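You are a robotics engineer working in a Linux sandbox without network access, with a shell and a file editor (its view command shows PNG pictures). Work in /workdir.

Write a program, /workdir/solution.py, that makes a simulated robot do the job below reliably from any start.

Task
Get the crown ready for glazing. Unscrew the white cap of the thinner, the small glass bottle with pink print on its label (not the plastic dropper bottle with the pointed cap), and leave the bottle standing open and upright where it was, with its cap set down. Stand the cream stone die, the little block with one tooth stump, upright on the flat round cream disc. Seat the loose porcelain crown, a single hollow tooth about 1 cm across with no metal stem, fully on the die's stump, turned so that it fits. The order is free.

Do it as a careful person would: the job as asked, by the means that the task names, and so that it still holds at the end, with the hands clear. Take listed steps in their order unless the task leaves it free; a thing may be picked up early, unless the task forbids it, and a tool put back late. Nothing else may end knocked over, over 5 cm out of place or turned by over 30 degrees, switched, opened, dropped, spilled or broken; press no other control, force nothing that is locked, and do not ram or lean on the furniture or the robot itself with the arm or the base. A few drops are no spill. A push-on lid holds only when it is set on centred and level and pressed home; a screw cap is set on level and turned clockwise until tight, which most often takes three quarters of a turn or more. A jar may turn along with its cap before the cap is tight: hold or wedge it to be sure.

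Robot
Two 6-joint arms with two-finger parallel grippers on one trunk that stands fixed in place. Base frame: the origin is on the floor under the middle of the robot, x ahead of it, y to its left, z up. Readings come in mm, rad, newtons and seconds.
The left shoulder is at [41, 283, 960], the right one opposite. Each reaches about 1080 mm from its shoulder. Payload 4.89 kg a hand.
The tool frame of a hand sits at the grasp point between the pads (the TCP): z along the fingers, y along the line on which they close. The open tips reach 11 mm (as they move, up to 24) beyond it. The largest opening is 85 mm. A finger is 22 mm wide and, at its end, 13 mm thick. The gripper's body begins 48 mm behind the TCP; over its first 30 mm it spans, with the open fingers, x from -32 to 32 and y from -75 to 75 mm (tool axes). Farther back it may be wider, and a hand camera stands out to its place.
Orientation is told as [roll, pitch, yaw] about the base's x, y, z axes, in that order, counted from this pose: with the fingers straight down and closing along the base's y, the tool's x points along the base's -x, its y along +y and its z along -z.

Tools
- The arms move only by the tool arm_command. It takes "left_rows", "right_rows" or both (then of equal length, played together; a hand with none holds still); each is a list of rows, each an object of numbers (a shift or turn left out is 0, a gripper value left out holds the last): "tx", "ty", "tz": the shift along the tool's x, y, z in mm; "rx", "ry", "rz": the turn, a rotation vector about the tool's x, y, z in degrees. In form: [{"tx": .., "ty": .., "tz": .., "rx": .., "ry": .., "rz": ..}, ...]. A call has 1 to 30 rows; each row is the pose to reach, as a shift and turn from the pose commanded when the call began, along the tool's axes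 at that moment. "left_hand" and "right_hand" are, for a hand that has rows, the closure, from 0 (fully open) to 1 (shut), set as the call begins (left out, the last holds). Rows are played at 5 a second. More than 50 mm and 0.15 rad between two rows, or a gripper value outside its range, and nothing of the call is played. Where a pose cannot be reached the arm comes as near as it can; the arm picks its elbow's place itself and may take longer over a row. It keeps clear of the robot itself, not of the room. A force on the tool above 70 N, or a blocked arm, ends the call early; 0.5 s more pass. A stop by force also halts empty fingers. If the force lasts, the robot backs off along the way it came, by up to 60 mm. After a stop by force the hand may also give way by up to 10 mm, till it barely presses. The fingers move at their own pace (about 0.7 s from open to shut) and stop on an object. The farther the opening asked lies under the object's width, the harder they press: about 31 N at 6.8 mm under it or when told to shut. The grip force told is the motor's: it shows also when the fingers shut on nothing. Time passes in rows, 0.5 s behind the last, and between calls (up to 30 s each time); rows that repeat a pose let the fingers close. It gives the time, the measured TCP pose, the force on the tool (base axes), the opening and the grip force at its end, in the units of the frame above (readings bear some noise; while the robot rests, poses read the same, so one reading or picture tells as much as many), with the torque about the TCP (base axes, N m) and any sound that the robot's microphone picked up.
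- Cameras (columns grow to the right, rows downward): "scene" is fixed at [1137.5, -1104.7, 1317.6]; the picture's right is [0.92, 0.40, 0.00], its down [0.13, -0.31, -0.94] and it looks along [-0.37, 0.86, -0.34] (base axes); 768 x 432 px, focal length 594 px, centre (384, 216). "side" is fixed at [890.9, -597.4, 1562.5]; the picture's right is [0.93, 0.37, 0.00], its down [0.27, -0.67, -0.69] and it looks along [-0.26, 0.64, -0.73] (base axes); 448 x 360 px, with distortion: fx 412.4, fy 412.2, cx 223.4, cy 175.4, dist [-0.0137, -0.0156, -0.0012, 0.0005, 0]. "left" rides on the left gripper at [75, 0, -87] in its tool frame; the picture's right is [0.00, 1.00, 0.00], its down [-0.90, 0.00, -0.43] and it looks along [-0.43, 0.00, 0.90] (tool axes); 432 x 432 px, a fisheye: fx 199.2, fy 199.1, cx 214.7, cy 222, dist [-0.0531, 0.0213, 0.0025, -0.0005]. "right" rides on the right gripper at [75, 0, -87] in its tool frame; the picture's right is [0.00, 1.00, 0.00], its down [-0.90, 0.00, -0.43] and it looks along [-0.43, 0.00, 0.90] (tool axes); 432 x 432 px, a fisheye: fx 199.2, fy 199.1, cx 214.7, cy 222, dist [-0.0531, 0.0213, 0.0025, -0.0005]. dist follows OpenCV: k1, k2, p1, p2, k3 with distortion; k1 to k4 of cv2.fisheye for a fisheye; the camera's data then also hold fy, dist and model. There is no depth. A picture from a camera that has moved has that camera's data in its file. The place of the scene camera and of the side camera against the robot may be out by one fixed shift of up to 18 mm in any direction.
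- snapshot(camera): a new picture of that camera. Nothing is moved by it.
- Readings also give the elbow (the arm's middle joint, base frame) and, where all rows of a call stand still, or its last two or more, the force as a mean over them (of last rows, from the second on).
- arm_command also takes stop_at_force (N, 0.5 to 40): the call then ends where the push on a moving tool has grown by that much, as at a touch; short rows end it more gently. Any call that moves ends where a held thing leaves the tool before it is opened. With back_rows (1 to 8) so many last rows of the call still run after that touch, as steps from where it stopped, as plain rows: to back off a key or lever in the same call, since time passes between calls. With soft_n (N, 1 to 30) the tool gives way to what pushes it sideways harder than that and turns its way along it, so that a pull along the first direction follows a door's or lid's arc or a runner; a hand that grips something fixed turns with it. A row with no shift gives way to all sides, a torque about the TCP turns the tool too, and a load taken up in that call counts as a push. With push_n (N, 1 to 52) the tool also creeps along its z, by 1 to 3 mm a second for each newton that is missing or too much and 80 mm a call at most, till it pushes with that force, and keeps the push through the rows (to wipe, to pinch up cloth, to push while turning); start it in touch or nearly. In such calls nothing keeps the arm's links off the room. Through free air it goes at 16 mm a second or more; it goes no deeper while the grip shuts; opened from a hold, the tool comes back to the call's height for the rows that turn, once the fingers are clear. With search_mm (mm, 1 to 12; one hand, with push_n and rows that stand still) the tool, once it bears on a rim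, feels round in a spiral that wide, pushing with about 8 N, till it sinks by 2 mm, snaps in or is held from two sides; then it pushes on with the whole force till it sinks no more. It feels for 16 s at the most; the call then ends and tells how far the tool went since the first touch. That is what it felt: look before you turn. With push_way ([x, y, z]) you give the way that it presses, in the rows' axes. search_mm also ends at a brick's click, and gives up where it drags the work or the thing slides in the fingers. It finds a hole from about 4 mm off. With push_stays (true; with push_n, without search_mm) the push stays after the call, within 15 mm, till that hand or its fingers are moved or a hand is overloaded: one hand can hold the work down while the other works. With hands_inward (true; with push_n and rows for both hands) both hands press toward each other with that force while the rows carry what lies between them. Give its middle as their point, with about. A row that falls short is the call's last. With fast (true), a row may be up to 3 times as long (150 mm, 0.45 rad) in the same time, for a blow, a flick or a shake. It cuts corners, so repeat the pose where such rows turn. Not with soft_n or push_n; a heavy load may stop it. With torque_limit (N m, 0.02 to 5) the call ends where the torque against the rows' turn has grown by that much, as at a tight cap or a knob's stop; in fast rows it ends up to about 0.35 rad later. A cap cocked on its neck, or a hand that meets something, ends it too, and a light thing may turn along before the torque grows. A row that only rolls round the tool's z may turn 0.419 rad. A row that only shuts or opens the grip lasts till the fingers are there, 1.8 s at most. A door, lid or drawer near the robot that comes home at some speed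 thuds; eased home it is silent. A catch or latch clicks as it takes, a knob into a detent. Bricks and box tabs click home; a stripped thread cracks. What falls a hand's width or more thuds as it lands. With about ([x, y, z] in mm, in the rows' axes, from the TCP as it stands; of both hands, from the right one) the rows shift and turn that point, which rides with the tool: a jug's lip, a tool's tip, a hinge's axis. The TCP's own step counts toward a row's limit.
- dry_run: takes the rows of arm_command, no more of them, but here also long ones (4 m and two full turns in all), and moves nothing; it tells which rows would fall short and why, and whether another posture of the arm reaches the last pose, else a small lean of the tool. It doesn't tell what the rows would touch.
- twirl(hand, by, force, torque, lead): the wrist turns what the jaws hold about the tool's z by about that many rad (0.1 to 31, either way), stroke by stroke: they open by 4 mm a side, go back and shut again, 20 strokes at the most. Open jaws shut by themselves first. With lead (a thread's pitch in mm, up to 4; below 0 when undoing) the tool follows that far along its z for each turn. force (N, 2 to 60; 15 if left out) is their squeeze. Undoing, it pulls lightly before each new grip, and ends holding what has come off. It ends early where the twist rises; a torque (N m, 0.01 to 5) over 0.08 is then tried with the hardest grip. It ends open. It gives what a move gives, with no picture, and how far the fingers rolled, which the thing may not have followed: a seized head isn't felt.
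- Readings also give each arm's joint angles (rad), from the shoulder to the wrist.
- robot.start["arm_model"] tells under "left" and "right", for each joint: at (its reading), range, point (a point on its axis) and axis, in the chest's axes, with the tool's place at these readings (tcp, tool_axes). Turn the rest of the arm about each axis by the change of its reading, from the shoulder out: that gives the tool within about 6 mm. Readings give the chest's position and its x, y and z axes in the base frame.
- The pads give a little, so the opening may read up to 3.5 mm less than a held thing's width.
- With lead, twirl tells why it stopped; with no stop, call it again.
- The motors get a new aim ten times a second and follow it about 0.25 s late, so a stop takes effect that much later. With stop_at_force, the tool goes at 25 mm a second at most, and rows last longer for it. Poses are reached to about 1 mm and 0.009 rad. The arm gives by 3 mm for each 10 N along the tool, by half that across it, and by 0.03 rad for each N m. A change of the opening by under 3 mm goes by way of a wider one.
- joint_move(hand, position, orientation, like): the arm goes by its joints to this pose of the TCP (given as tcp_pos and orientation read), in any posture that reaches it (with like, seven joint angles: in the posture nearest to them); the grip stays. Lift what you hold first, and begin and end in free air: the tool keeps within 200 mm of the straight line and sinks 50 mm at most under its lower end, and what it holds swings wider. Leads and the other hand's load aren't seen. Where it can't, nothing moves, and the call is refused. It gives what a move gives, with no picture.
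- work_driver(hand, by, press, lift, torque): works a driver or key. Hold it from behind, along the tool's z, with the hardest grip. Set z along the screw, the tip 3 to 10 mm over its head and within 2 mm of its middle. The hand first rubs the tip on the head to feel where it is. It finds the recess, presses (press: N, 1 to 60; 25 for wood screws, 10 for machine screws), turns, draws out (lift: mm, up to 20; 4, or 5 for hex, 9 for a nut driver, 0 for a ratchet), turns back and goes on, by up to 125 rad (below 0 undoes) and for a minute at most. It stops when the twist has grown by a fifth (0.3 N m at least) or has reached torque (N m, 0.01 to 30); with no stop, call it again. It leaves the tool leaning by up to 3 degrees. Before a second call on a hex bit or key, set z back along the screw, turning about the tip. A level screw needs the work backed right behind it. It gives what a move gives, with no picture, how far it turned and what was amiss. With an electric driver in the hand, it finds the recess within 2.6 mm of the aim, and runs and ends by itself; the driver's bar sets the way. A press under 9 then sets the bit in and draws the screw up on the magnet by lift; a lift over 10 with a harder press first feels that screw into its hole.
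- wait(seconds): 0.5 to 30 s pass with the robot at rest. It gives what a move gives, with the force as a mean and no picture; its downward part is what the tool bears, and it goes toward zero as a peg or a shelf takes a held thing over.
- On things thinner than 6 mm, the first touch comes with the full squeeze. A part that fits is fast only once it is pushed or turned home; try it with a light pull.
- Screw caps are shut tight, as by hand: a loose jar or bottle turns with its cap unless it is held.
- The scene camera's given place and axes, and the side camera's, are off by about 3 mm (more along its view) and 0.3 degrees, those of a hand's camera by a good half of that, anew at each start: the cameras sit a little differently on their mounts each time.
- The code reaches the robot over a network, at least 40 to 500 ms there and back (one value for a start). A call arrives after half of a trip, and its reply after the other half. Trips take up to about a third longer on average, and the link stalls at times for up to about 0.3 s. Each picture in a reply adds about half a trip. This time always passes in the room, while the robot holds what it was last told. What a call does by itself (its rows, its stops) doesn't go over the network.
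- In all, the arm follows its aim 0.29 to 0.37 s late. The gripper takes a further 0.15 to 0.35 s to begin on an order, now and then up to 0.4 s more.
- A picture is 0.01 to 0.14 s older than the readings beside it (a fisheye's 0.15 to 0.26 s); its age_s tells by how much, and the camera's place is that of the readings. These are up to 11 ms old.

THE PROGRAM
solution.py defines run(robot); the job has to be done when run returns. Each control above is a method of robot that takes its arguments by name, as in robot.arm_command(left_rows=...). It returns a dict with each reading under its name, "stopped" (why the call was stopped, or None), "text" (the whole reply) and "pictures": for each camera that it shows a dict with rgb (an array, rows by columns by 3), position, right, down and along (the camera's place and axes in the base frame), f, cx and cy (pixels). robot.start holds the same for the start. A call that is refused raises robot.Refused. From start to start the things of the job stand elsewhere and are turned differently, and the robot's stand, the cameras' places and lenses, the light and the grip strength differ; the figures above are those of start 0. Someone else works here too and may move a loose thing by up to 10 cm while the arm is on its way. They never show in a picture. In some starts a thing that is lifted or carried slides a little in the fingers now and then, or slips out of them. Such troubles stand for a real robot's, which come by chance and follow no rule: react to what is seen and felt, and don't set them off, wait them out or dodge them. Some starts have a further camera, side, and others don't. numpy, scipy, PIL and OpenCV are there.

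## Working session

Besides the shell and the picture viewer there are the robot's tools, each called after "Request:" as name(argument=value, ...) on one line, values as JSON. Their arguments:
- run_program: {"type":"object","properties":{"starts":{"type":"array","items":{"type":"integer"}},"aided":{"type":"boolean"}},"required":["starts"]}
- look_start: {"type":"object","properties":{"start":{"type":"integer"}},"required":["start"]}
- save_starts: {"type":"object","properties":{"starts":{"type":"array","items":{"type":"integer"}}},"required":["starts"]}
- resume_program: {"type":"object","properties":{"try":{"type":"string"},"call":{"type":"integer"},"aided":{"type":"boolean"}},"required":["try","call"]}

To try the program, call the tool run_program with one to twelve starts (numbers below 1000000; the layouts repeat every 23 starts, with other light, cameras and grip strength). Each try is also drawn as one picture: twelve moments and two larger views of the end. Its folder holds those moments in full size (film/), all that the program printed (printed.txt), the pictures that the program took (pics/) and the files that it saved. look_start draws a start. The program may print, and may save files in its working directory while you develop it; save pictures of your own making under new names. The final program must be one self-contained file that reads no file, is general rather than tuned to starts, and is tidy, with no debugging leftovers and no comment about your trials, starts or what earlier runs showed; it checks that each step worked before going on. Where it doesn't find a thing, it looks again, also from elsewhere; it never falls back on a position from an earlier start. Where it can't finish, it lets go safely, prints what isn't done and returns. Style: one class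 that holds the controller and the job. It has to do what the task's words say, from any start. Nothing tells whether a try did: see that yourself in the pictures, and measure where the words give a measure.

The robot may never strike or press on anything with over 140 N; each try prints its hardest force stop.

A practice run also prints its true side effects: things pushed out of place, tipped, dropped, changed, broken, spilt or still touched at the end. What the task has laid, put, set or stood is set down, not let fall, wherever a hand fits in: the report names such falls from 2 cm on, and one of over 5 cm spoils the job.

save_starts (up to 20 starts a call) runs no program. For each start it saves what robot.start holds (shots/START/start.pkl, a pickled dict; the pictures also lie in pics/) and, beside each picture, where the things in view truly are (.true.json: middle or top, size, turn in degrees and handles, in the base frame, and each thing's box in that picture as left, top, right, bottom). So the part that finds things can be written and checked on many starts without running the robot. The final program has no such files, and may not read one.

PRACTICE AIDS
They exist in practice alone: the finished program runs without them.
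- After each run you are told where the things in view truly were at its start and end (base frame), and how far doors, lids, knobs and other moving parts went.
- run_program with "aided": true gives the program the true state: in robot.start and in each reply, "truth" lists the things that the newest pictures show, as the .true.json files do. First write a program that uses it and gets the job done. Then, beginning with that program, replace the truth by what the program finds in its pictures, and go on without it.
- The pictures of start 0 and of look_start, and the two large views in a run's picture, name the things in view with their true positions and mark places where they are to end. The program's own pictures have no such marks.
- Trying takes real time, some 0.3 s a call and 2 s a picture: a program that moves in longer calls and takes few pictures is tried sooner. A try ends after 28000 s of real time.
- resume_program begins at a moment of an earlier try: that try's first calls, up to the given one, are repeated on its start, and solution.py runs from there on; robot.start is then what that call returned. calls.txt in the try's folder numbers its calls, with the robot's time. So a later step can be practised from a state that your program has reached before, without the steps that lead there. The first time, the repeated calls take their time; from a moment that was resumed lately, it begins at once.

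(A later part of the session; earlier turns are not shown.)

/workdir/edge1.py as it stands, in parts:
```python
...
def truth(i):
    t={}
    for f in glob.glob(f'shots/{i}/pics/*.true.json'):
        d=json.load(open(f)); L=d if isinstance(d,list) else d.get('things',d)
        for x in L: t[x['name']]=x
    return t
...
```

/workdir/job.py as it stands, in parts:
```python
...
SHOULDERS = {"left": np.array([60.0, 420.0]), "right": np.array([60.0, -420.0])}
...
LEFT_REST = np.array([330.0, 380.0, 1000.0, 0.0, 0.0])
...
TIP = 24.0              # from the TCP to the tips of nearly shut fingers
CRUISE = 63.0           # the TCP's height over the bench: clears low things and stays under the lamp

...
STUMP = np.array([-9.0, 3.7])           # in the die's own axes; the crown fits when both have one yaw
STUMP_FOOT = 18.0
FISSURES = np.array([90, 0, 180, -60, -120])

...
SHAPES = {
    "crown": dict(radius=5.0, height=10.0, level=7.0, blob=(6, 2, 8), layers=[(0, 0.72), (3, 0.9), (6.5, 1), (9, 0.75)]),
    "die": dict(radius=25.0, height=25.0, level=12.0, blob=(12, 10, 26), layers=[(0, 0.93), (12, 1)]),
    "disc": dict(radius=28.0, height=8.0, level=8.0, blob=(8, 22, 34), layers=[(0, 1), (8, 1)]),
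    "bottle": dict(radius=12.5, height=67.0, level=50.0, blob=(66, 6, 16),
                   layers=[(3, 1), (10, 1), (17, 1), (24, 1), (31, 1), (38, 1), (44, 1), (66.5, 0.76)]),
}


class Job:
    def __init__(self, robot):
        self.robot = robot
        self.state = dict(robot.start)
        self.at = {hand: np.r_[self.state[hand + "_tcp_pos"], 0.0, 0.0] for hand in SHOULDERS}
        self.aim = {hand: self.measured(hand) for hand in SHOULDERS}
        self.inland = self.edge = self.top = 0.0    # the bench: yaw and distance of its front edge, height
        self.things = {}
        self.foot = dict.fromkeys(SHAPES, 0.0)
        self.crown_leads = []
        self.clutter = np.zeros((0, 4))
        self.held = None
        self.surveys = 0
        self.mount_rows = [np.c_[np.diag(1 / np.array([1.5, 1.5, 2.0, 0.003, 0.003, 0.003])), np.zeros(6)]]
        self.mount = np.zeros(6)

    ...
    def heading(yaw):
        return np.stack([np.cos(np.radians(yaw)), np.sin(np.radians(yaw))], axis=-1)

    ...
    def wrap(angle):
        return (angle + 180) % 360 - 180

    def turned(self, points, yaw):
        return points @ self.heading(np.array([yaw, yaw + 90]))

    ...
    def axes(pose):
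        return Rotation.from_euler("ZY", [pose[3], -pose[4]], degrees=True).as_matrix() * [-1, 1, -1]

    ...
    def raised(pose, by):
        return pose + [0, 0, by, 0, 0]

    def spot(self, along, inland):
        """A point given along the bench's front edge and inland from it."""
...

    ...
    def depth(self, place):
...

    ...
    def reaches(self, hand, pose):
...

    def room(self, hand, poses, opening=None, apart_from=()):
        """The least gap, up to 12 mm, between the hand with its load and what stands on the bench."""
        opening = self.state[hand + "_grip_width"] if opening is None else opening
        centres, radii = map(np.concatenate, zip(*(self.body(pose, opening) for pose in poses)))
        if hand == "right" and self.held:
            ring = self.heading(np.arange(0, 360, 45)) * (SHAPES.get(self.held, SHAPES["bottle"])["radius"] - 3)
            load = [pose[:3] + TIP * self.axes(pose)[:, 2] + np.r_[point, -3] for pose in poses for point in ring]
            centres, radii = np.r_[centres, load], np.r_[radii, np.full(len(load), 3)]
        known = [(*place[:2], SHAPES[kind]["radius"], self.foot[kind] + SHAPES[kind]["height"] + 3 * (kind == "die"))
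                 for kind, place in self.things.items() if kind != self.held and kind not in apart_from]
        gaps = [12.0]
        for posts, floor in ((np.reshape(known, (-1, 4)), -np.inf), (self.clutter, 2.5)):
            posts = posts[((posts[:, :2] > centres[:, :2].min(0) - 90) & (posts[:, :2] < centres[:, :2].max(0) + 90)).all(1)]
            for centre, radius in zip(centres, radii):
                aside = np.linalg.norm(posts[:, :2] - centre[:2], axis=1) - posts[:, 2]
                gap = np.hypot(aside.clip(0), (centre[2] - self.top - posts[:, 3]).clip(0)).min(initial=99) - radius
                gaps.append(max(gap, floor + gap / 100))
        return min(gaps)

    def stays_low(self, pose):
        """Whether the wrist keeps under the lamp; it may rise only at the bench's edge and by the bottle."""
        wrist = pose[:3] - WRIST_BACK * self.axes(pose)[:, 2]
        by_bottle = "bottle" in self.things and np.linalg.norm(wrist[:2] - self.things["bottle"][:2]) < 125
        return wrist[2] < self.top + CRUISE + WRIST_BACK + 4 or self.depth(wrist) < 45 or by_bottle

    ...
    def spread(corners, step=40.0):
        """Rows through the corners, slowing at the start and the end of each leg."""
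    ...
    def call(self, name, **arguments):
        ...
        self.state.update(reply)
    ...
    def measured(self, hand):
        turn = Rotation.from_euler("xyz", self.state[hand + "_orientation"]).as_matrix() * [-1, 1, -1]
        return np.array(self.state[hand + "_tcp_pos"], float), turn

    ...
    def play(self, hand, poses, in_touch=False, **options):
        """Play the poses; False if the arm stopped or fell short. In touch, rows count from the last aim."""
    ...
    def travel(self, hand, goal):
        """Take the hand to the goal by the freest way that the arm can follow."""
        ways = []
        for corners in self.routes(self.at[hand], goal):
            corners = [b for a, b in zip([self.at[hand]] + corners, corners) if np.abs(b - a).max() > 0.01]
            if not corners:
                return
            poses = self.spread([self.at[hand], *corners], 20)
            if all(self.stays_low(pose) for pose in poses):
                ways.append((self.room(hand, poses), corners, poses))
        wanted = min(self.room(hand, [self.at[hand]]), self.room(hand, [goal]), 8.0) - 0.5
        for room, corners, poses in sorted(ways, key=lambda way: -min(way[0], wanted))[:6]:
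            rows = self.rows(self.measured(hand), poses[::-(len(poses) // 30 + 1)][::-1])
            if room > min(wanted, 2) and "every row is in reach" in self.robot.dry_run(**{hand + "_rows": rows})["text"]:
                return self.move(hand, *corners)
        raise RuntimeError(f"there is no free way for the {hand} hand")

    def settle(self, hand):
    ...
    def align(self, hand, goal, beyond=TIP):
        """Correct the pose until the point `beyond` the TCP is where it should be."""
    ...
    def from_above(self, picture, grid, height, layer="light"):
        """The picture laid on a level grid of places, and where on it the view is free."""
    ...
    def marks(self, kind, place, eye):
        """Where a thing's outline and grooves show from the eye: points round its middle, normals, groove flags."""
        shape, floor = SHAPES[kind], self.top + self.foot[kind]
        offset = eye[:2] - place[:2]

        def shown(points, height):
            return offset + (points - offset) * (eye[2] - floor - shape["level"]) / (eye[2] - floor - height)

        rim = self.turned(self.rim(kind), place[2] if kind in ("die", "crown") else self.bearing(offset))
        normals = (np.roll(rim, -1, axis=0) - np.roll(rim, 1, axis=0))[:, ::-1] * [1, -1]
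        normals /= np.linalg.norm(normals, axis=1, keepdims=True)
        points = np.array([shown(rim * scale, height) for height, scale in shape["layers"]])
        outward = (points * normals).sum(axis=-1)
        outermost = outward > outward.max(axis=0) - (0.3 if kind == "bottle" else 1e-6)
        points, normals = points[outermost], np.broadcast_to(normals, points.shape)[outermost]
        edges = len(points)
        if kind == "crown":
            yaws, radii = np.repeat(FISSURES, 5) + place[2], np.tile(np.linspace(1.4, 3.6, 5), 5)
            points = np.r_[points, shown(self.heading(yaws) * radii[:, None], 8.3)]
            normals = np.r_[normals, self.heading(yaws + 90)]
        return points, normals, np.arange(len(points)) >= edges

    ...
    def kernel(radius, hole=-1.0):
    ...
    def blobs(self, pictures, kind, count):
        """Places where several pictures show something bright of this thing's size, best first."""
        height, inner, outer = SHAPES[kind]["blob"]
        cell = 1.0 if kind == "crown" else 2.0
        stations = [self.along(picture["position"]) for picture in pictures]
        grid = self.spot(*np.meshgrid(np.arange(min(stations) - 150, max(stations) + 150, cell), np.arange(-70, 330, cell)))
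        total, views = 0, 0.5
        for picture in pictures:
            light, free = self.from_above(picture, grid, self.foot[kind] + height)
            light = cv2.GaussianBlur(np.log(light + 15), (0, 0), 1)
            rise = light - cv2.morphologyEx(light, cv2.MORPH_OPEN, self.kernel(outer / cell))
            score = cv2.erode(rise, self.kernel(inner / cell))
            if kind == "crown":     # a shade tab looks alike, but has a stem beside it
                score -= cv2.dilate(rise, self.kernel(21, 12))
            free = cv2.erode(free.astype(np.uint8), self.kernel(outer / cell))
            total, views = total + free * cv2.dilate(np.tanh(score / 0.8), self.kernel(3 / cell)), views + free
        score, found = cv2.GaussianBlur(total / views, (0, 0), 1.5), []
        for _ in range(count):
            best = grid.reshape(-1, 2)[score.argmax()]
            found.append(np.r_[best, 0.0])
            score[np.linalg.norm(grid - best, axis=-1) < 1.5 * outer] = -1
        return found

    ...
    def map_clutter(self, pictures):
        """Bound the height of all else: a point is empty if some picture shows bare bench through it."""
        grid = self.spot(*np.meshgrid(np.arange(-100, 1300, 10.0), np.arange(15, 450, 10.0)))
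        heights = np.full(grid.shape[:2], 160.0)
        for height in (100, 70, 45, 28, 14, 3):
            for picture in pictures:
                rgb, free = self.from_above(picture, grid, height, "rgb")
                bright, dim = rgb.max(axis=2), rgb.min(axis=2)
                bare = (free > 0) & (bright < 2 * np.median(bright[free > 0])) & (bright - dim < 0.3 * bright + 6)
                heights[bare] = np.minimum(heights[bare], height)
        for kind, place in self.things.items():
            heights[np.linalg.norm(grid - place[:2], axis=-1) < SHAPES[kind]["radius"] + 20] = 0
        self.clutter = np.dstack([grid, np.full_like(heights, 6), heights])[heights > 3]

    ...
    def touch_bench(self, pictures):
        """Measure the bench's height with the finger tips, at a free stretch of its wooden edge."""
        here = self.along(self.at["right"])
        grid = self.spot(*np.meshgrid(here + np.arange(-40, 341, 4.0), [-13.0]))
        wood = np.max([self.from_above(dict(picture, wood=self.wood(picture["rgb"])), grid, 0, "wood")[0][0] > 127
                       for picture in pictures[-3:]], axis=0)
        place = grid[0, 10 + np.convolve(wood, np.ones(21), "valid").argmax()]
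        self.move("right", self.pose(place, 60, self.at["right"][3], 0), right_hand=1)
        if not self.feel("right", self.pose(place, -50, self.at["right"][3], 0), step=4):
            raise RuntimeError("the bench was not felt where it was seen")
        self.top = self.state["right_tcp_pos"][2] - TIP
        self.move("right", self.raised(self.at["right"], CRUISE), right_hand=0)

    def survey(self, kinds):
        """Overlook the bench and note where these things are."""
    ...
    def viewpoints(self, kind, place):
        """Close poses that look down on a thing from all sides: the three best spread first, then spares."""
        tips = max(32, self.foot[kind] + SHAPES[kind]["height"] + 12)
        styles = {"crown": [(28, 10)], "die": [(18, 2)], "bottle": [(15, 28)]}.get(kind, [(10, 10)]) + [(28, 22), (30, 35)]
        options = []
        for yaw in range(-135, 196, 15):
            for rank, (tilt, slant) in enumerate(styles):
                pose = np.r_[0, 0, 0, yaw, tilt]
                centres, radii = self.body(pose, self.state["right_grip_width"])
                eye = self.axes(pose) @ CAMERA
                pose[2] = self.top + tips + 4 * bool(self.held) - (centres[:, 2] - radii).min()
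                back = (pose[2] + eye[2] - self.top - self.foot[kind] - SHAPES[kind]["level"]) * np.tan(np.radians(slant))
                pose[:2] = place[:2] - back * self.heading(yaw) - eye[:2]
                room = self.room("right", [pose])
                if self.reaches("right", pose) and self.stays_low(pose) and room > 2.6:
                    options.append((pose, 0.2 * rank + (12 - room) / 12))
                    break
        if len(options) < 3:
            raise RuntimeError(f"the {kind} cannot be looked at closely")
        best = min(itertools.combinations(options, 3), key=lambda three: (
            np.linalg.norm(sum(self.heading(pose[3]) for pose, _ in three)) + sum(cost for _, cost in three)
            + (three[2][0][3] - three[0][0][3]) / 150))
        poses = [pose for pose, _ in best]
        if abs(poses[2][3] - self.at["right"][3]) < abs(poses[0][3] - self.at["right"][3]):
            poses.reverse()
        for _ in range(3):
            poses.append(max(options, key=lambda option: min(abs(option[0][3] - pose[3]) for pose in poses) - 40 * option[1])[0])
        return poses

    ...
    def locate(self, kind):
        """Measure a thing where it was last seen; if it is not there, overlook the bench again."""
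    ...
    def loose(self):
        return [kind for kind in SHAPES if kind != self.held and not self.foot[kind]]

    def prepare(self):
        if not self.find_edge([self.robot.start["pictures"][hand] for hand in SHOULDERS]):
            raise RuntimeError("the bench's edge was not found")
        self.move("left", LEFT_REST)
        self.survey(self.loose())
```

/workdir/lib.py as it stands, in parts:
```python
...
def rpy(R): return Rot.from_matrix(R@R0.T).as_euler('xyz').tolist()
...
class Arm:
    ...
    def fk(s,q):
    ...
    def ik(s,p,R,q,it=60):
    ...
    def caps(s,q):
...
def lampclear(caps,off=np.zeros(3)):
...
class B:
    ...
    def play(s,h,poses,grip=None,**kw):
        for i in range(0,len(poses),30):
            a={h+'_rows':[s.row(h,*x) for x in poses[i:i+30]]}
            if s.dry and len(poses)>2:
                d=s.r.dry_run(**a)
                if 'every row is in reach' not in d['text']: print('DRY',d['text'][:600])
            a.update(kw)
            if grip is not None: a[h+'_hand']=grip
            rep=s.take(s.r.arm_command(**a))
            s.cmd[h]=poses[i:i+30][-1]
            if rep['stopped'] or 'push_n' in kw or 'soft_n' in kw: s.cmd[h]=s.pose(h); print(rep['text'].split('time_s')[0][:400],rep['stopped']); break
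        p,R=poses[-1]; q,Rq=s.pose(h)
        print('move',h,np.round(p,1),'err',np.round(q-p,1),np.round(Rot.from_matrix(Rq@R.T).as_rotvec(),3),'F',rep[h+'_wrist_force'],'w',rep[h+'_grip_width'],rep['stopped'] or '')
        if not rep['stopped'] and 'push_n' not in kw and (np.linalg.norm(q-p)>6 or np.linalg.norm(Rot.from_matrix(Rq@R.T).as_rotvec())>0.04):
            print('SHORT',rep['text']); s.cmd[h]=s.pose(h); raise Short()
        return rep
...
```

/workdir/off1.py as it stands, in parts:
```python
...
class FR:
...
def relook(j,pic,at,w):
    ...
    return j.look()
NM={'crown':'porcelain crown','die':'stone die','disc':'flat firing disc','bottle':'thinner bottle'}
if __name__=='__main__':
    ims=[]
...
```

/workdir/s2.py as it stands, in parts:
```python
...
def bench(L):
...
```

View /workdir/v/a.png

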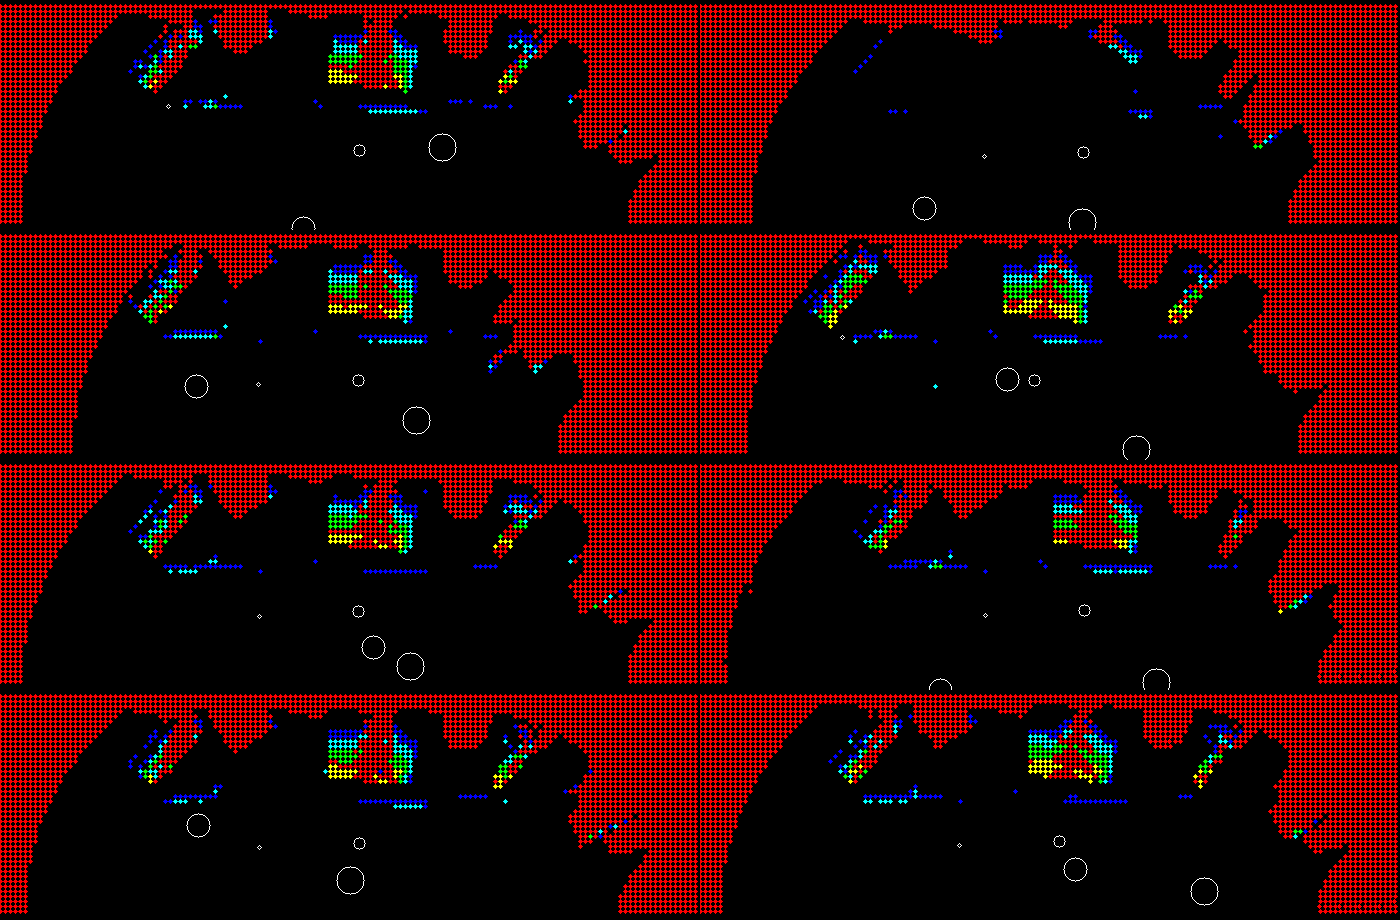

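View /workdir/v/b.png

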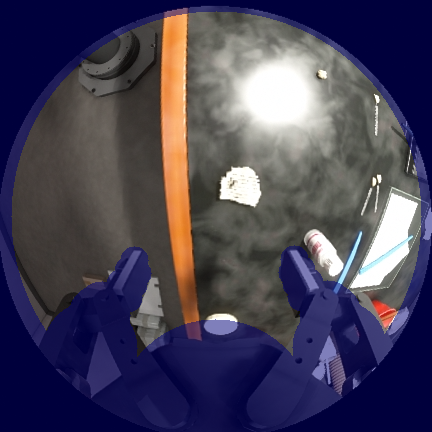

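```bash
cd /workdir; cat > s6.py <<'EOF'
from off1 import *
for n in (0,1,2,4,6,9,12,13,19,22,27,33):
    L=pickle.load(open(f'runs/010_start{n}/log.pkl','rb')); j=Job(FR(n)); j.inland,j.edge,_=L[0]['edge']; j.top=760
    T={t['name']:t for l in L[1:] for t in l['read']['truth']}
    pics=[relook(j,l['pic'],np.r_[l['read']['right_tcp_pos'],-45,0],85) for l in L[1:7]]
    s=str(n)
    for c in j.blobs(pics,'crown',5):
        g=np.arange(-22,22.1,1); G=c[:2]+np.dstack(np.meshgrid(g,g)); r=np.hypot(g,g[:,None]); Y=[];B=[]
        for p in pics:
            rgb,f=j.from_above(p,G,6,'rgb')
            if f[r<12].all():
                rgb=rgb.astype(np.float32)+15; y=cv2.GaussianBlur(np.log(rgb[...,0]/rgb[...,2]),(0,0),2.5); Y.append(y[r<4].max()-np.median(y[r>12]))
        s+=f" | {'*' if np.linalg.norm(c[:2]-T[NM['crown']]['centre'][:2])<10 else ''}v{j.depth(c):.0f} {np.mean(Y):.2f}/{len(Y)}"
    print(s)
EOF
python s6.py
```

```text
0 | v244 -0.14/2 | v235 0.06/2 | *v146 0.12/3 | v-69 0.00/2 | v240 -0.28/2
1 | *v144 0.04/3 | v240 -0.07/2 | v-62 0.00/1 | v230 0.02/3 | v237 -0.13/3
2 | *v148 0.15/3 | v245 -0.21/2 | v236 0.07/4 | v261 0.04/1 | v-70 -0.01/3
4 | v243 -0.14/2 | *v148 0.10/2 | v234 0.05/3 | v329 -0.01/2 | v145 0.05/3
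6 | *v145 0.09/3 | v241 -0.13/2 | v232 0.05/2 | v-70 -0.02/1 | v70 0.02/3
9 | *v147 0.09/3 | v243 -0.07/2 | v235 0.05/3 | v240 -0.17/2 | v329 0.00/2
12 | *v143 0.09/3 | v238 -0.14/2 | v229 0.04/2 | v-70 -0.03/1 | v329 -0.01/1
13 | *v146 0.08/3 | v241 -0.07/2 | v233 0.04/2 | v162 -0.02/1 | v116 0.03/3
19 | *v146 0.11/3 | v312 0.01/1 | v241 -0.21/2 | v232 0.06/3 | v329 -0.02/3
22 | *v145 0.14/3 | v272 0.01/1 | v238 -0.15/1 | v130 0.05/2 | v230 0.08/3
27 | *v149 0.09/2 | v243 -0.04/1 | v259 0.03/1 | v-70 -0.00/1 | v-55 -0.00/1
33 | *v149 0.11/3 | v245 -0.06/1 | v261 0.02/1 | v-70 -0.00/2 | v235 0.06/2
```

```bash
cd /workdir; python - <<'EOF'
s=open('job.py').read()
def rep(a,b):
    global s
    assert s.count(a)==1,(s.count(a),a); s=s.replace(a,b)
rep('''                bare = (free > 0) & (bright < 2 * np.median(bright[free > 0])) & (bright - dim < 0.3 * bright + 6)
''','''                limit = min(2 * np.median(bright[free > 0]), 170)
                bare = (free > 0) & (bright < limit) & (bright - dim < 0.3 * bright + 6)
''')
rep('''            if kind == "crown":     # a shade tab looks alike, but has a stem beside it
                score -= cv2.dilate(rise, self.kernel(21, 12))
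''','''            if kind == "crown":     # it is cream and lies alone; a shade tab has a stem beside it
                rgb = self.from_above(picture, grid, height, "rgb")[0] + 15.0
                cream = cv2.GaussianBlur(np.log(rgb[..., 0] / rgb[..., 2]), (0, 0), 2.5)
                score += 2.5 * (cream - cv2.blur(cream, (31, 31))).clip(-0.2, 0.1) - 1.3 * cv2.dilate(rise, self.kernel(21, 12))
''')
rep("np.arange(-70, 330, cell)","np.arange(-50, 330, cell)")
rep('''(66.5, 0.76)]),
}''','''(66.5, 0.76)]),
    "open bottle": dict(radius=12.5, height=64.0, level=50.0,
                        layers=[(3, 1), (10, 1), (17, 1), (24, 1), (31, 1), (38, 1), (44, 1), (63.5, 0.55)]),
    "cap": dict(radius=9.5, height=14.0, level=14.0, layers=[(0, 1), (14, 1)]),
}''')
rep('''(SHAPES.get(self.held, SHAPES["bottle"])["radius"] - 3)''','''(SHAPES[self.held]["radius"] - 3)''')
rep('''(0.3 if kind == "bottle" else 1e-6)''','''(0.3 if "bottle" in kind else 1e-6)''')
rep('''CRUISE = 63.0 ''','''NARROW = 28.0           # the right hand's usual opening
CRUISE = 63.0 ''')
rep('''self.raised(self.at["right"], CRUISE), right_hand=0)''','''self.raised(self.at["right"], CRUISE), right_hand=1 - NARROW / 85)''')
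rep('''        tips = max(32, self.foot[kind] + SHAPES[kind]["height"] + 12)
        styles = {"crown": [(28, 10)], "die": [(18, 2)], "bottle": [(15, 28)]}.get(kind, [(10, 10)]) + [(28, 22), (30, 35)]
''','''        tips = self.foot[kind] + SHAPES[kind]["height"] + (14 if self.held else 9)
        styles = {"crown": [(32, 13)], "die": [(26, 8)], "bottle": [(20, 25)]}.get(kind, []) + [(10, 8), (28, 22), (32, 35)]
''')
rep('''self.top + tips + 4 * bool(self.held) - ''','''self.top + tips - ''')
rep('''        return [kind for kind in SHAPES if kind != self.held and not self.foot[kind]]
''','''        return [kind for kind in ("crown", "die", "disc", "bottle") if kind != self.held and kind not in self.done]
''')
rep('''        self.surveys = 0
''','''        self.done = set()
        self.surveys = 0
''')
a=s.index('    def prepare(self):')
s=s[:a]+'''    def glance(self, kind, place, pose):
        """Where one look from this pose shows the thing near the place, or None."""
        self.travel("right", pose)
        picture = self.look()
        seen, score, _ = self.match(picture, kind, place, 12, sweep=12)
        return np.r_[seen[:2] + self.lever(picture, kind, seen) @ self.mount, seen[2]] if score > 0.55 else None

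    def confirm(self, kind, within):
        """Check with one look that a thing has stayed where it was; measure it anew if not."""
        place = self.things[kind]
        pose = min(self.viewpoints(kind, place), key=lambda pose: abs(pose[3] - self.at["right"][3]))
        seen = self.glance(kind, place, pose)
        if seen is None or np.linalg.norm((seen - place)[:2]) > within:
            return self.locate(kind)
        return place

    # ------------------------------------------------------------------ handling

    def tips(self, hand="right"):
        """The middle of the finger tips, with its height counted from the bench."""
        place, turn = self.measured(hand)
        return place + TIP * turn[:, 2] - [0, 0, self.top]

    def upright_poses(self, place, height, yaws, tilt, opening, apart_from):
        """The reachable poses, among these yaws, with the tips' lower corner at this height, each with its room."""
        poses = [self.pose(place, height + 11 * np.sin(np.radians(tilt)), yaw + whole, tilt)
                 for yaw in self.wrap(np.array(yaws)) for whole in (0, 360)]
        return [(pose, self.room("right", [pose, self.raised(pose, 15), self.raised(pose, 30)], opening, apart_from))
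                for pose in poses if self.reaches("right", pose) and self.reaches("right", self.raised(pose, 30))]

    def pick(self, kind, pose, opening, width):
        above = self.raised(pose, self.standing(kind) + 4)
        self.travel("right", above)
        if opening != NARROW:
            self.grip("right", opening)
        self.align("right", above)
        if self.feel("right", pose, step=3):
            raise RuntimeError(f"the fingers met something on their way to the {kind}")
        self.held = kind
        if abs(self.grip("right", 0) - width) > 0.1 * width + 1:
            self.release(opening, above)
            raise RuntimeError(f"the {kind} was not where the fingers shut")

    def standing(self, kind):
        return SEATED_TOP if kind == "die" and "crown" in self.done else SHAPES[kind]["height"]

    def release(self, opening, above):
        self.grip("right", opening)
        self.held = None
        self.move("right", above, step=15)

    def set_down(self):
        """Stand what the right hand holds on a bare stretch of bench nearby."""
        kind, (_, _, _, yaw, tilt) = self.held, self.at["right"]
        radius, options = SHAPES[kind]["radius"], []
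        posts = np.r_[self.clutter[:, :3], [(*place[:2], SHAPES[other]["radius"]) for other, place in self.things.items()]]
        for along, inland in itertools.product(self.along(self.tips()) + np.arange(-120, 121, 30), range(50, 190, 30)):
            place = self.spot(along, inland)
            if (np.linalg.norm(posts[:, :2] - place, axis=1) - posts[:, 2]).min() > radius + 40:
                options += [(5 * room - np.linalg.norm(place - self.tips()[:2]) / 10 - abs(pose[3] - yaw) / 10, place, pose)
                            for pose, room in self.upright_poses(place, 0, [yaw, self.inland], tilt, 2 * radius + 15, ())]
        if not options:
            raise RuntimeError(f"there is no free place for the {kind}")
        _, place, pose = max(options, key=lambda option: option[0])
        self.travel("right", self.raised(pose, 16))
        if not self.feel("right", self.raised(pose, -2)):
            raise RuntimeError(f"the {kind} did not meet the bench")
        self.release(max(NARROW, 2 * radius + 5), self.raised(pose, self.standing(kind) + 8))
        self.things[kind] = np.r_[place, 0.0]

    def press_crown(self, stump, force):
        """Press on the crown with the shut finger tips, and give the height of its top over the die's foot."""
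        foot, here = self.foot["die"], self.at["right"]
        for tilt in (0, 10, 20, 30):
            # leaning tips meet the crown with their lower corner
            options = [option for yaw in here[3] + np.arange(-180, 180, 30) for option in self.upright_poses(
                stump + (9 if tilt else 0) * self.heading(yaw), foot + SEATED_TOP, [yaw], tilt, 0, ["die"]) if option[1] > 2.6]
            if options:
                break
        else:
            raise RuntimeError("the crown cannot be reached")
        pose = max(options, key=lambda option: option[1] - abs(option[0][3] - here[3]) / 30)[0]
        self.travel("right", self.raised(pose, 13))
        self.grip("right", 0)
        met = self.feel("right", self.raised(pose, -7), step=1.0)
        if met and force:
            self.push(force)
        height = self.measured("right")[0][2] - pose[2] + SEATED_TOP if met else 0.0
        self.move("right", self.raised(pose, 16), step=15)
        self.grip("right", NARROW)
        return height

    def push(self, force, **options):
        down = (-self.axes(self.at["right"])[2]).tolist()
        self.call("arm_command", right_rows=[{}] * 8, push_n=force, push_way=down, **options)
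        self.at["right"] = np.r_[self.measured("right")[0], self.at["right"][3:]]

    # ------------------------------------------------------------------ the job

    def prepare(self):
        if not self.find_edge([self.robot.start["pictures"][hand] for hand in SHOULDERS]):
            raise RuntimeError("the bench's edge was not found")
        self.move("left", LEFT_REST)
        self.survey(self.loose())

    def stump(self):
        die = self.things["die"]
        return die[:2] + self.turned(STUMP, die[2])

    def seating_poses(self, turn, tilt):
        """Poses that hold the crown seated, if it was gripped at this turn from its own yaw."""
        return self.upright_poses(self.stump(), self.foot["die"] + STUMP_FOOT + CROWN_GRIP,
                                  [self.things["die"][2] + turn], tilt, 20, ["die", "crown"])

    def take_crown(self):
        """Pick the crown so that it can be seated; gives the grip's turn and where the crown is along the pads."""
        self.locate("die")
        crown = self.locate("crown")
        options = [(min(room, seat_room) - tilt / 3 - (abs(pose[3] - 25) + abs(seat[3] - 25)) / 150, pose, turn)
                   for tilt in (0, 10, 20) for turn in (0, 90, 180, 270)
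                   for pose, room in self.upright_poses(crown, CROWN_GRIP, [crown[2] + turn], tilt, NARROW, ["crown"])
                   for seat, seat_room in self.seating_poses(turn, tilt) if min(room, seat_room) > 2]
        if not options:
            raise RuntimeError("the crown cannot be brought to the stump")
        _, pose, turn = max(options, key=lambda option: option[0])
        self.pick("crown", pose, NARROW, 10.0)
        ahead = (crown[:2] - self.tips()[:2]) @ self.heading(pose[3])
        lift = self.tips()[2] - pose[2] + self.top - TIP * self.axes(pose)[2, 2]
        self.move("right", self.raised(pose, 20), step=15)
        return turn, ahead, lift

    def seat_crown(self):
        turn, ahead, lift = self.take_crown()
        self.confirm("die", 0.8)
        options = [option for option in self.seating_poses(turn, self.at["right"][4]) if option[1] > 2]
        if not options:
            raise RuntimeError("the stump cannot be reached with this grip")
        seat = options[0][0]
        seat[:3] += np.r_[-ahead * self.heading(seat[3]), lift]
        self.travel("right", self.raised(seat, 16))
        self.move("right", self.raised(seat, 11))
        self.align("right", self.raised(seat, 11))
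        self.insert(seat)

    def insert(self, seat):
        self.feel("right", self.raised(seat, -3), force=4, step=0.7)
        if self.measured("right")[0][2] > seat[2] + 3:
            self.push(10, search_mm=2.5)
        if self.measured("right")[0][2] > seat[2] + 3:
            raise RuntimeError("the crown did not slide onto the stump")
        self.push(10)
        self.release(20, self.raised(seat, 22))
        self.things.pop("crown")
        self.done.add("crown")
        if abs(self.press_crown(self.stump(), 12) - SEATED_TOP) > 0.8:
            raise RuntimeError("the crown is not fully seated")

    def stand_die(self):
        if "disc" not in self.things:
            self.locate("disc")
        die = self.confirm("die", 1.5)
        options = []
        for tilt, (middle, turn, width), flip in itertools.product((0, 10, 20, 30), DIE_GRIPS, (0, 180)):
            grasps = self.upright_poses(die[:2] + self.turned(middle, die[2]), 2.5, [die[2] + turn + flip], tilt, width + 18, ["die"])
            places = self.die_poses(self.turned(middle, -turn - flip), tilt, width + 18) if grasps else []
            options += [(min(room, max(room for _, room in places)) - tilt / 3 - abs(pose[3] - self.at["right"][3]) / 90 - width / 4,
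                         pose, width, self.turned(middle, -turn - flip), turn + flip) for pose, room in grasps if places and room > 2]
        if not options:
            raise RuntimeError("the die cannot be brought to the disc")
        _, pose, width, middle, turn = max(options, key=lambda option: option[0])
        self.pick("die", pose, width + 18, width)
        self.move("right", self.raised(pose, 20), step=15)
        disc = self.confirm("disc", 3.5)
        places = self.die_poses(middle, pose[4], width + 18)
        if not places:
            raise RuntimeError("the disc cannot be reached with this grip")
        goal = max(places, key=lambda option: option[1] - abs(option[0][3] - self.at["right"][3]) / 40)[0]
        self.travel("right", self.raised(goal, 14))
        self.align("right", self.raised(goal, 14))
        if not self.feel("right", self.raised(goal, -4)):
            raise RuntimeError("the die did not meet the disc")
        self.release(width + 18, self.raised(goal, self.standing("die") + 6))
        self.grip("right", NARROW)
        self.things["die"], self.foot["die"] = np.r_[disc[:2], self.wrap(goal[3] - turn)], SHAPES["disc"]["height"]
        self.done |= {"die", "disc"}
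        if "crown" in self.done and abs(self.press_crown(self.stump(), 8) - SEATED_TOP) > 1.0:
            raise RuntimeError("the crown does not stand on the die on the disc")

    def die_poses(self, middle, tilt, opening):
        """Poses that stand the die on the disc, if it is gripped this far from its middle."""
        return [option for yaw in range(-180, 180, 20) for option in self.upright_poses(
            self.things["disc"][:2] + self.turned(middle, yaw), SHAPES["disc"]["height"] + 2.5, [yaw], tilt, opening,
            ["die", "disc"]) if option[1] > 2]

    def bottle_grips(self, place):
        """The left hand's pose on the bottle, and the tilt and yaws of the right hand's strokes on the cap."""
        options = []
        for side, tilt in itertools.product(range(-100, -55, 10), (12, 18, 24, 30)):
            hold = self.pose(place, 18, side, 50, beyond=16)
            room = self.room("left", [hold, self.pose(place, 18, side, 50, beyond=50)], 47, ["bottle"])
            yaws = [yaw for yaw in range(side + 145, side + 216, 5) if self.reaches("right", self.pose(place, 75, yaw, tilt))]
            if len(yaws) > 4 and room > 2 and self.reaches("left", hold):
                options.append((len(yaws) + room / 2 - tilt / 4 - abs(side + 90) / 20, hold, tilt, np.array(yaws)))
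        if not options:
            raise RuntimeError("the hands cannot meet at the bottle")
        return max(options, key=lambda option: option[0])[1:]

    def lookout(self, place):
        """A pose at the bench's edge from which the right hand watches this place."""
        return np.r_[self.spot(self.along(place), 25), self.top + 130, self.inland, 8]

    def hold_bottle(self):
        place = self.locate("bottle")
        hold, tilt, yaws = self.bottle_grips(place)
        before = self.pose(place, 18, hold[3], hold[4], beyond=86)
        self.travel("right", self.lookout(place))
        self.left_way = [LEFT_REST, np.r_[450, 230, self.top + 120, -30, 30],
                         np.r_[before[:2] + [-150, 100], self.top + 95, -65, 50], before]
        self.move("left", *self.left_way[1:], left_hand=1 - 47 / 85)
        seen = self.glance("bottle", place, self.lookout(place))
        if seen is None or np.linalg.norm((seen - place)[:2]) > 3:
            raise RuntimeError("the bottle has been moved")
        self.move("left", self.pose(place, 18, hold[3], hold[4], beyond=45), step=20)
        self.align("left", self.at["left"], beyond=45)
        if self.feel("left", hold, force=4, step=5):
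            raise RuntimeError("the left hand met something on its way to the bottle")
        self.align("left", hold, beyond=16)
        if abs(self.grip("left", 0) - 24.5) > 3:
            raise RuntimeError("the bottle was not where the fingers shut")
        self.play("left", [self.raised(hold, -2)] * 2)
        return place, tilt, yaws

    def free_left(self):
        """Let go of the bottle and take the left hand back the way it came."""
        if self.left_way:
            self.grip("left", 47)
            self.move("left", self.left_way[-1], step=15)
            self.move("left", *self.left_way[-2::-1])
            self.left_way = []

    def unscrew(self, place, tilt, yaws):
        """Turn the cap stroke by stroke until a light pull lifts it off."""
        height = 55.5
        self.travel("right", self.pose(place, 76, yaws[0], tilt))
        self.align("right", self.pose(place, 76, yaws[0], tilt))
        if self.feel("right", self.pose(place, height, yaws[0], tilt), force=4, step=3):
            raise RuntimeError("the fingers met something on their way to the cap")
        rise = CAP_PITCH * np.ptp(yaws) / 360
        for _ in range(int(900 / np.ptp(yaws))):
            if abs(self.grip("right", 0) - 18.5) > 2.5:
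                raise RuntimeError("the cap was not where the fingers shut")
            stroke = [self.pose(place, height + rise * (yaw - yaws[0]) / np.ptp(yaws), yaw, tilt) for yaw in yaws]
            if not self.play("right", stroke[1:] + [self.raised(stroke[-1], 2)] + [self.raised(stroke[-1], 4)] * 5, in_touch=True):
                raise RuntimeError("a stroke on the cap was stopped")
            if self.state["right_wrist_force"][2] > -2:
                if not self.feel("right", self.raised(stroke[-1], 24), force=5, step=2):
                    self.held = "cap"
                    self.things["open bottle"] = self.things.pop("bottle")
                    self.done.add("bottle")
                    return
            self.play("right", [stroke[-1]], in_touch=True)
            self.grip("right", NARROW)
            height += 0.6 * rise
            self.play("right", [self.pose(place, height, yaw, tilt) for yaw in yaws[::-1]], in_touch=True)
        raise RuntimeError("the cap did not come off")

    def open_thinner(self):
        place, tilt, yaws = self.hold_bottle()
        self.unscrew(place, tilt, yaws)
        self.free_left()
        self.set_down()
        if self.glance("open bottle", place, self.lookout(place)) is None:
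            raise RuntimeError("the bottle does not stand where it was")
'''
rep('''FISSURES =''','''SEATED_TOP = 28.0       # the top of the seated crown over the die's foot
CROWN_GRIP = 1.5        # the finger tips' height over the crown's lower rim
CAP_PITCH = 4.0
DIE_GRIPS = [(np.array([1.5, 0.3]), -7, 35.5), (np.array([-1.3, -4.0]), 90, 41.5)]    # middle, turn, width
FISSURES =''')
rep('''        self.held = None
        self.done''','''        self.held = None
        self.left_way = []
        self.done''')
rep('''        by_bottle = "bottle" in self.things and np.linalg.norm(wrist[:2] - self.things["bottle"][:2]) < 125
''','''        by_bottle = any(np.linalg.norm(wrist[:2] - place[:2]) < 150 for kind, place in self.things.items() if "bottle" in kind)
''')
rep('''self.foot[kind] + SHAPES[kind]["height"] + 3 * (kind == "die"))''','''self.foot[kind] + self.standing(kind))''')
rep('''tips = self.foot[kind] + SHAPES[kind]["height"] + (14''','''tips = self.foot[kind] + self.standing(kind) + (14''')
open('job.py','w').write(s)
EOF
python off1.py | cut -c1-90
cat > fake.py <<'EOF'
# kinematic stand-in for the robot, to check plans offline
import sys,pickle,time,numpy as np
import job; from job import *
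from lib import Arm,lampclear,rpy
from edge1 import truth
from scipy.spatial.transform import Rotation as Rot
np.set_printoptions(precision=1,suppress=True,linewidth=170)
class Fake:
    class Refused(Exception): pass
    def __init__(s,n):
        s.start=pickle.load(open(f'shots/{n}/start.pkl','rb')); T=truth(n); b=np.array(T['thinner bottle']['centre'][:2]); s.off=np.r_[b-[813,-63],0]
        s.T={'bottle':np.r_[b,0],'crown':np.r_[np.array([665,71])+s.off[:2],-45],'die':np.r_[T['stone die']['centre'][:2],T['stone die']['yaw']],'disc':np.r_[T['flat firing disc']['centre'][:2],0]}
        s.A={h:Arm(s.start,h) for h in SHOULDERS}; s.q={h:np.array(s.start[h+'_joint angles'])[Arm.J] for h in SHOULDERS}
        s.w={'left':85,'right':85}; s.lamp={'left':(999,),'right':(999,)}; s.t=0; s.calls=0; s.pics=0; s.widths=[]; s.force=0; s.arms=(999,)
    def read(s):
        r={'stopped':None,'text':'','time_s':s.t}
        for h in SHOULDERS:
            p,R=s.A[h].fk(s.q[h])[:2]; r.update({h+'_tcp_pos':p.tolist(),h+'_orientation':rpy(R),h+'_grip_width':s.w[h],h+'_wrist_force':[0,0,s.force]})
        return r
    def follow(s,h,rows,check):
        q=s.q[h]; p,R=s.A[h].fk(q)[:2]; last=(p,R)
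        for r in rows:
            g=(p+R@[r.get(k,0) for k in('tx','ty','tz')],R@Rot.from_rotvec([r.get(k,0) for k in('rx','ry','rz')],degrees=True).as_matrix())
            if check: assert np.linalg.norm(g[0]-last[0])<=50 and Rot.from_matrix(last[1].T@g[1]).magnitude()<=.15,(r,'row too long')
            last=g; q,e=s.A[h].ik(*g,q)
            if e>1: return q,False
            if check:
                c=lampclear(s.A[h].caps(q),s.off); s.lamp[h]=min(s.lamp[h],(round(c),s.stage,g[0].round().tolist()))
                o='left' if h=='right' else 'right'
                P=[np.concatenate([np.c_[np.linspace(a,b,8),np.full(8,r)] for a,b,r in s.A[k].caps(qq)]) for k,qq in((h,q),(o,s.q[o]))]
                s.arms=min(s.arms,(round((np.linalg.norm(P[0][:,None,:3]-P[1][None,:,:3],axis=2)-P[0][:,None,3]-P[1][None,:,3]).min()),s.stage))
        return q,True
    def dry_run(s,**a):
        h='left' if 'left_rows' in a else 'right'; s.calls+=1; assert len(a[h+'_rows'])<=30
        return {'text':'every row is in reach' if s.follow(h,a[h+'_rows'],False)[1] else 'short'}
    def arm_command(s,**a):
        h='left' if 'left_rows' in a else 'right'; assert len(a[h+'_rows'])<=30
        s.q[h],ok=s.follow(h,a[h+'_rows'],True); s.t+=len(a[h+'_rows'])*.2+.7; s.calls+=1
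        if not ok: print('   SHORT',h,s.stage)
        if h+'_hand' in a: s.w[h]=85*(1-a[h+'_hand'])
        return s.read()
    def wait(s,seconds): s.t+=seconds; s.calls+=1; return s.read()
C0=pickle.load(open('clutter0.pkl','rb'))
class FJ(Job):
    def find_edge(s,p): s.inland,s.edge,s.top=45,376.5+s.robot.off[:2].sum()*.7071,760; return True
    def touch_bench(s,p): s.move('right',s.pose(s.spot(s.along(s.at['right']),-13),63,-45,0),right_hand=1-NARROW/85)
    def look(s,hand='right'): s.robot.pics+=1; s.settle(hand); return None
    def blobs(s,p,k,n): return [s.robot.T[k].copy()]
    def recognise(s,p,k): return s.robot.T[k].copy()
    def map_clutter(s,p): s.clutter=C0+np.r_[s.robot.off,0]
    def match(s,p,k,g,*a,**kw): return s.robot.T[k.replace('open ','')].copy(),.9,.3
    def lever(s,*a): return np.zeros((2,6))
    def feel(s,hand,goal,force=3.,step=1.5):
        c=sys._getframe(1).f_code.co_name; back={'set_down':2,'press_crown':7,'insert':3,'stand_die':4}.get(c,0)
        super().feel(hand,s.raised(goal,back),force,step); return back>0
    def grip(s,h,o):
        super().grip(h,o)
        if o==0:
            f=sys._getframe(1); s.robot.w[h]=s.state[h+'_grip_width']={'pick':f.f_locals.get('width'),'hold_bottle':24.5,'unscrew':18.5}.get(f.f_code.co_name,0)
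            if f.f_code.co_name=='unscrew': s.n=getattr(s,'n',0)+1; s.robot.force=-6*(s.n<3); s.info['cap']=(f.f_locals['tilt'],int(f.f_locals['yaws'][0]),int(f.f_locals['yaws'][-1]),int(s.at['left'][3]))
            if f.f_code.co_name=='pick': s.info[f.f_locals['kind']]=s.at['right'][3:].round().tolist()
        return s.state[h+'_grip_width']
    def move(s,hand,*c,**k):
        if hasattr(s,'info') and s.things:
            r=s.room(hand,s.spread([s.at[hand],*c],10)); f=sys._getframe(1).f_code.co_name
            if r<3 and f=='travel': print('   tight',hand,s.robot.stage,sys._getframe(2).f_code.co_name,round(r,1))
        super().move(hand,*c,**k)
def trial(n,shift=None):
    r=Fake(n)
    if shift: r.T[shift[0]][:2]+=shift[1]
    j=FJ(r); j.info={}; t0=time.time()
    try:
        for r.stage in ('prepare','seat_crown','stand_die','open_thinner'): getattr(j,r.stage)()
    except RuntimeError as e: print('   FAIL',r.stage,e)
    print(n,shift or '',j.info,'lamp',r.lamp,'arms',r.arms,'t',round(r.t),'calls',r.calls,'pics',r.pics,'cpu',round(time.time()-t0))
if __name__=='__main__':
    for n in sys.argv[1:]: trial(int(n))
EOF
python - <<'EOF'
from off1 import *
L=pickle.load(open('runs/010_start6/log.pkl','rb')); j=Job(FR(6)); j.inland,j.edge,_=L[0]['edge']; j.top=760
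pics=[relook(j,l['pic'],np.r_[l['read']['right_tcp_pos'],-45,0],85) for l in L[1:7]]
j.map_clutter(pics); c=j.clutter; u=c[:,:2]@j.heading(-45); v=c[:,:2]@j.heading(45)-j.edge
pickle.dump(c[(v>205)|(u>1050)],open('clutter0.pkl','wb')); print(len(c))
EOF
timeout 500 python fake.py 0 14
```

```text
2342
   FAIL stand_die there is no free way for the right hand
0  {'crown': [45.0, 0.0], 'die': [44.0, 10.0]} lamp {'left': (70, 'prepare', [499.0, 236.0, 1092.0]), 'right': (34, 'seat_crown', [665.0, 71.0, 806.0])} arms (143, 'prepare') t 121 calls 81 pics 17 cpu 16
14  {'crown': [45.0, 0.0], 'die': [-39.0, 0.0], 'cap': (12, 75, 130, -70)} lamp {'left': (79, 'open_thinner', [696.0, 121.0, 852.0]), 'right': (34, 'seat_crown', [701.0, 106.0, 801.0])} arms (47, 'open_thinner') t 213 calls 136 pics 22 cpu 25Traceback (most recent call last):
  File "/workdir/off1.py", line 21, in <module>
    p=j.blobs(pics,k,3)[0] if k=='crown' else j.recognise(pics,k)
                                              ~~~~~~~~~~~^^^^^^^^
  File "/workdir/job.py", line 467, in recognise
    for guess in self.blobs(pictures, kind, 8):
                 ~~~~~~~~~~^^^^^^^^^^^^^^^^^^^
  File "/workdir/job.py", line 432, in blobs
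    height, inner, outer = SHAPES[kind]["blob"]
                           ~~~~~~~~~~~~^^^^^^^^
KeyError: 'blob'
```

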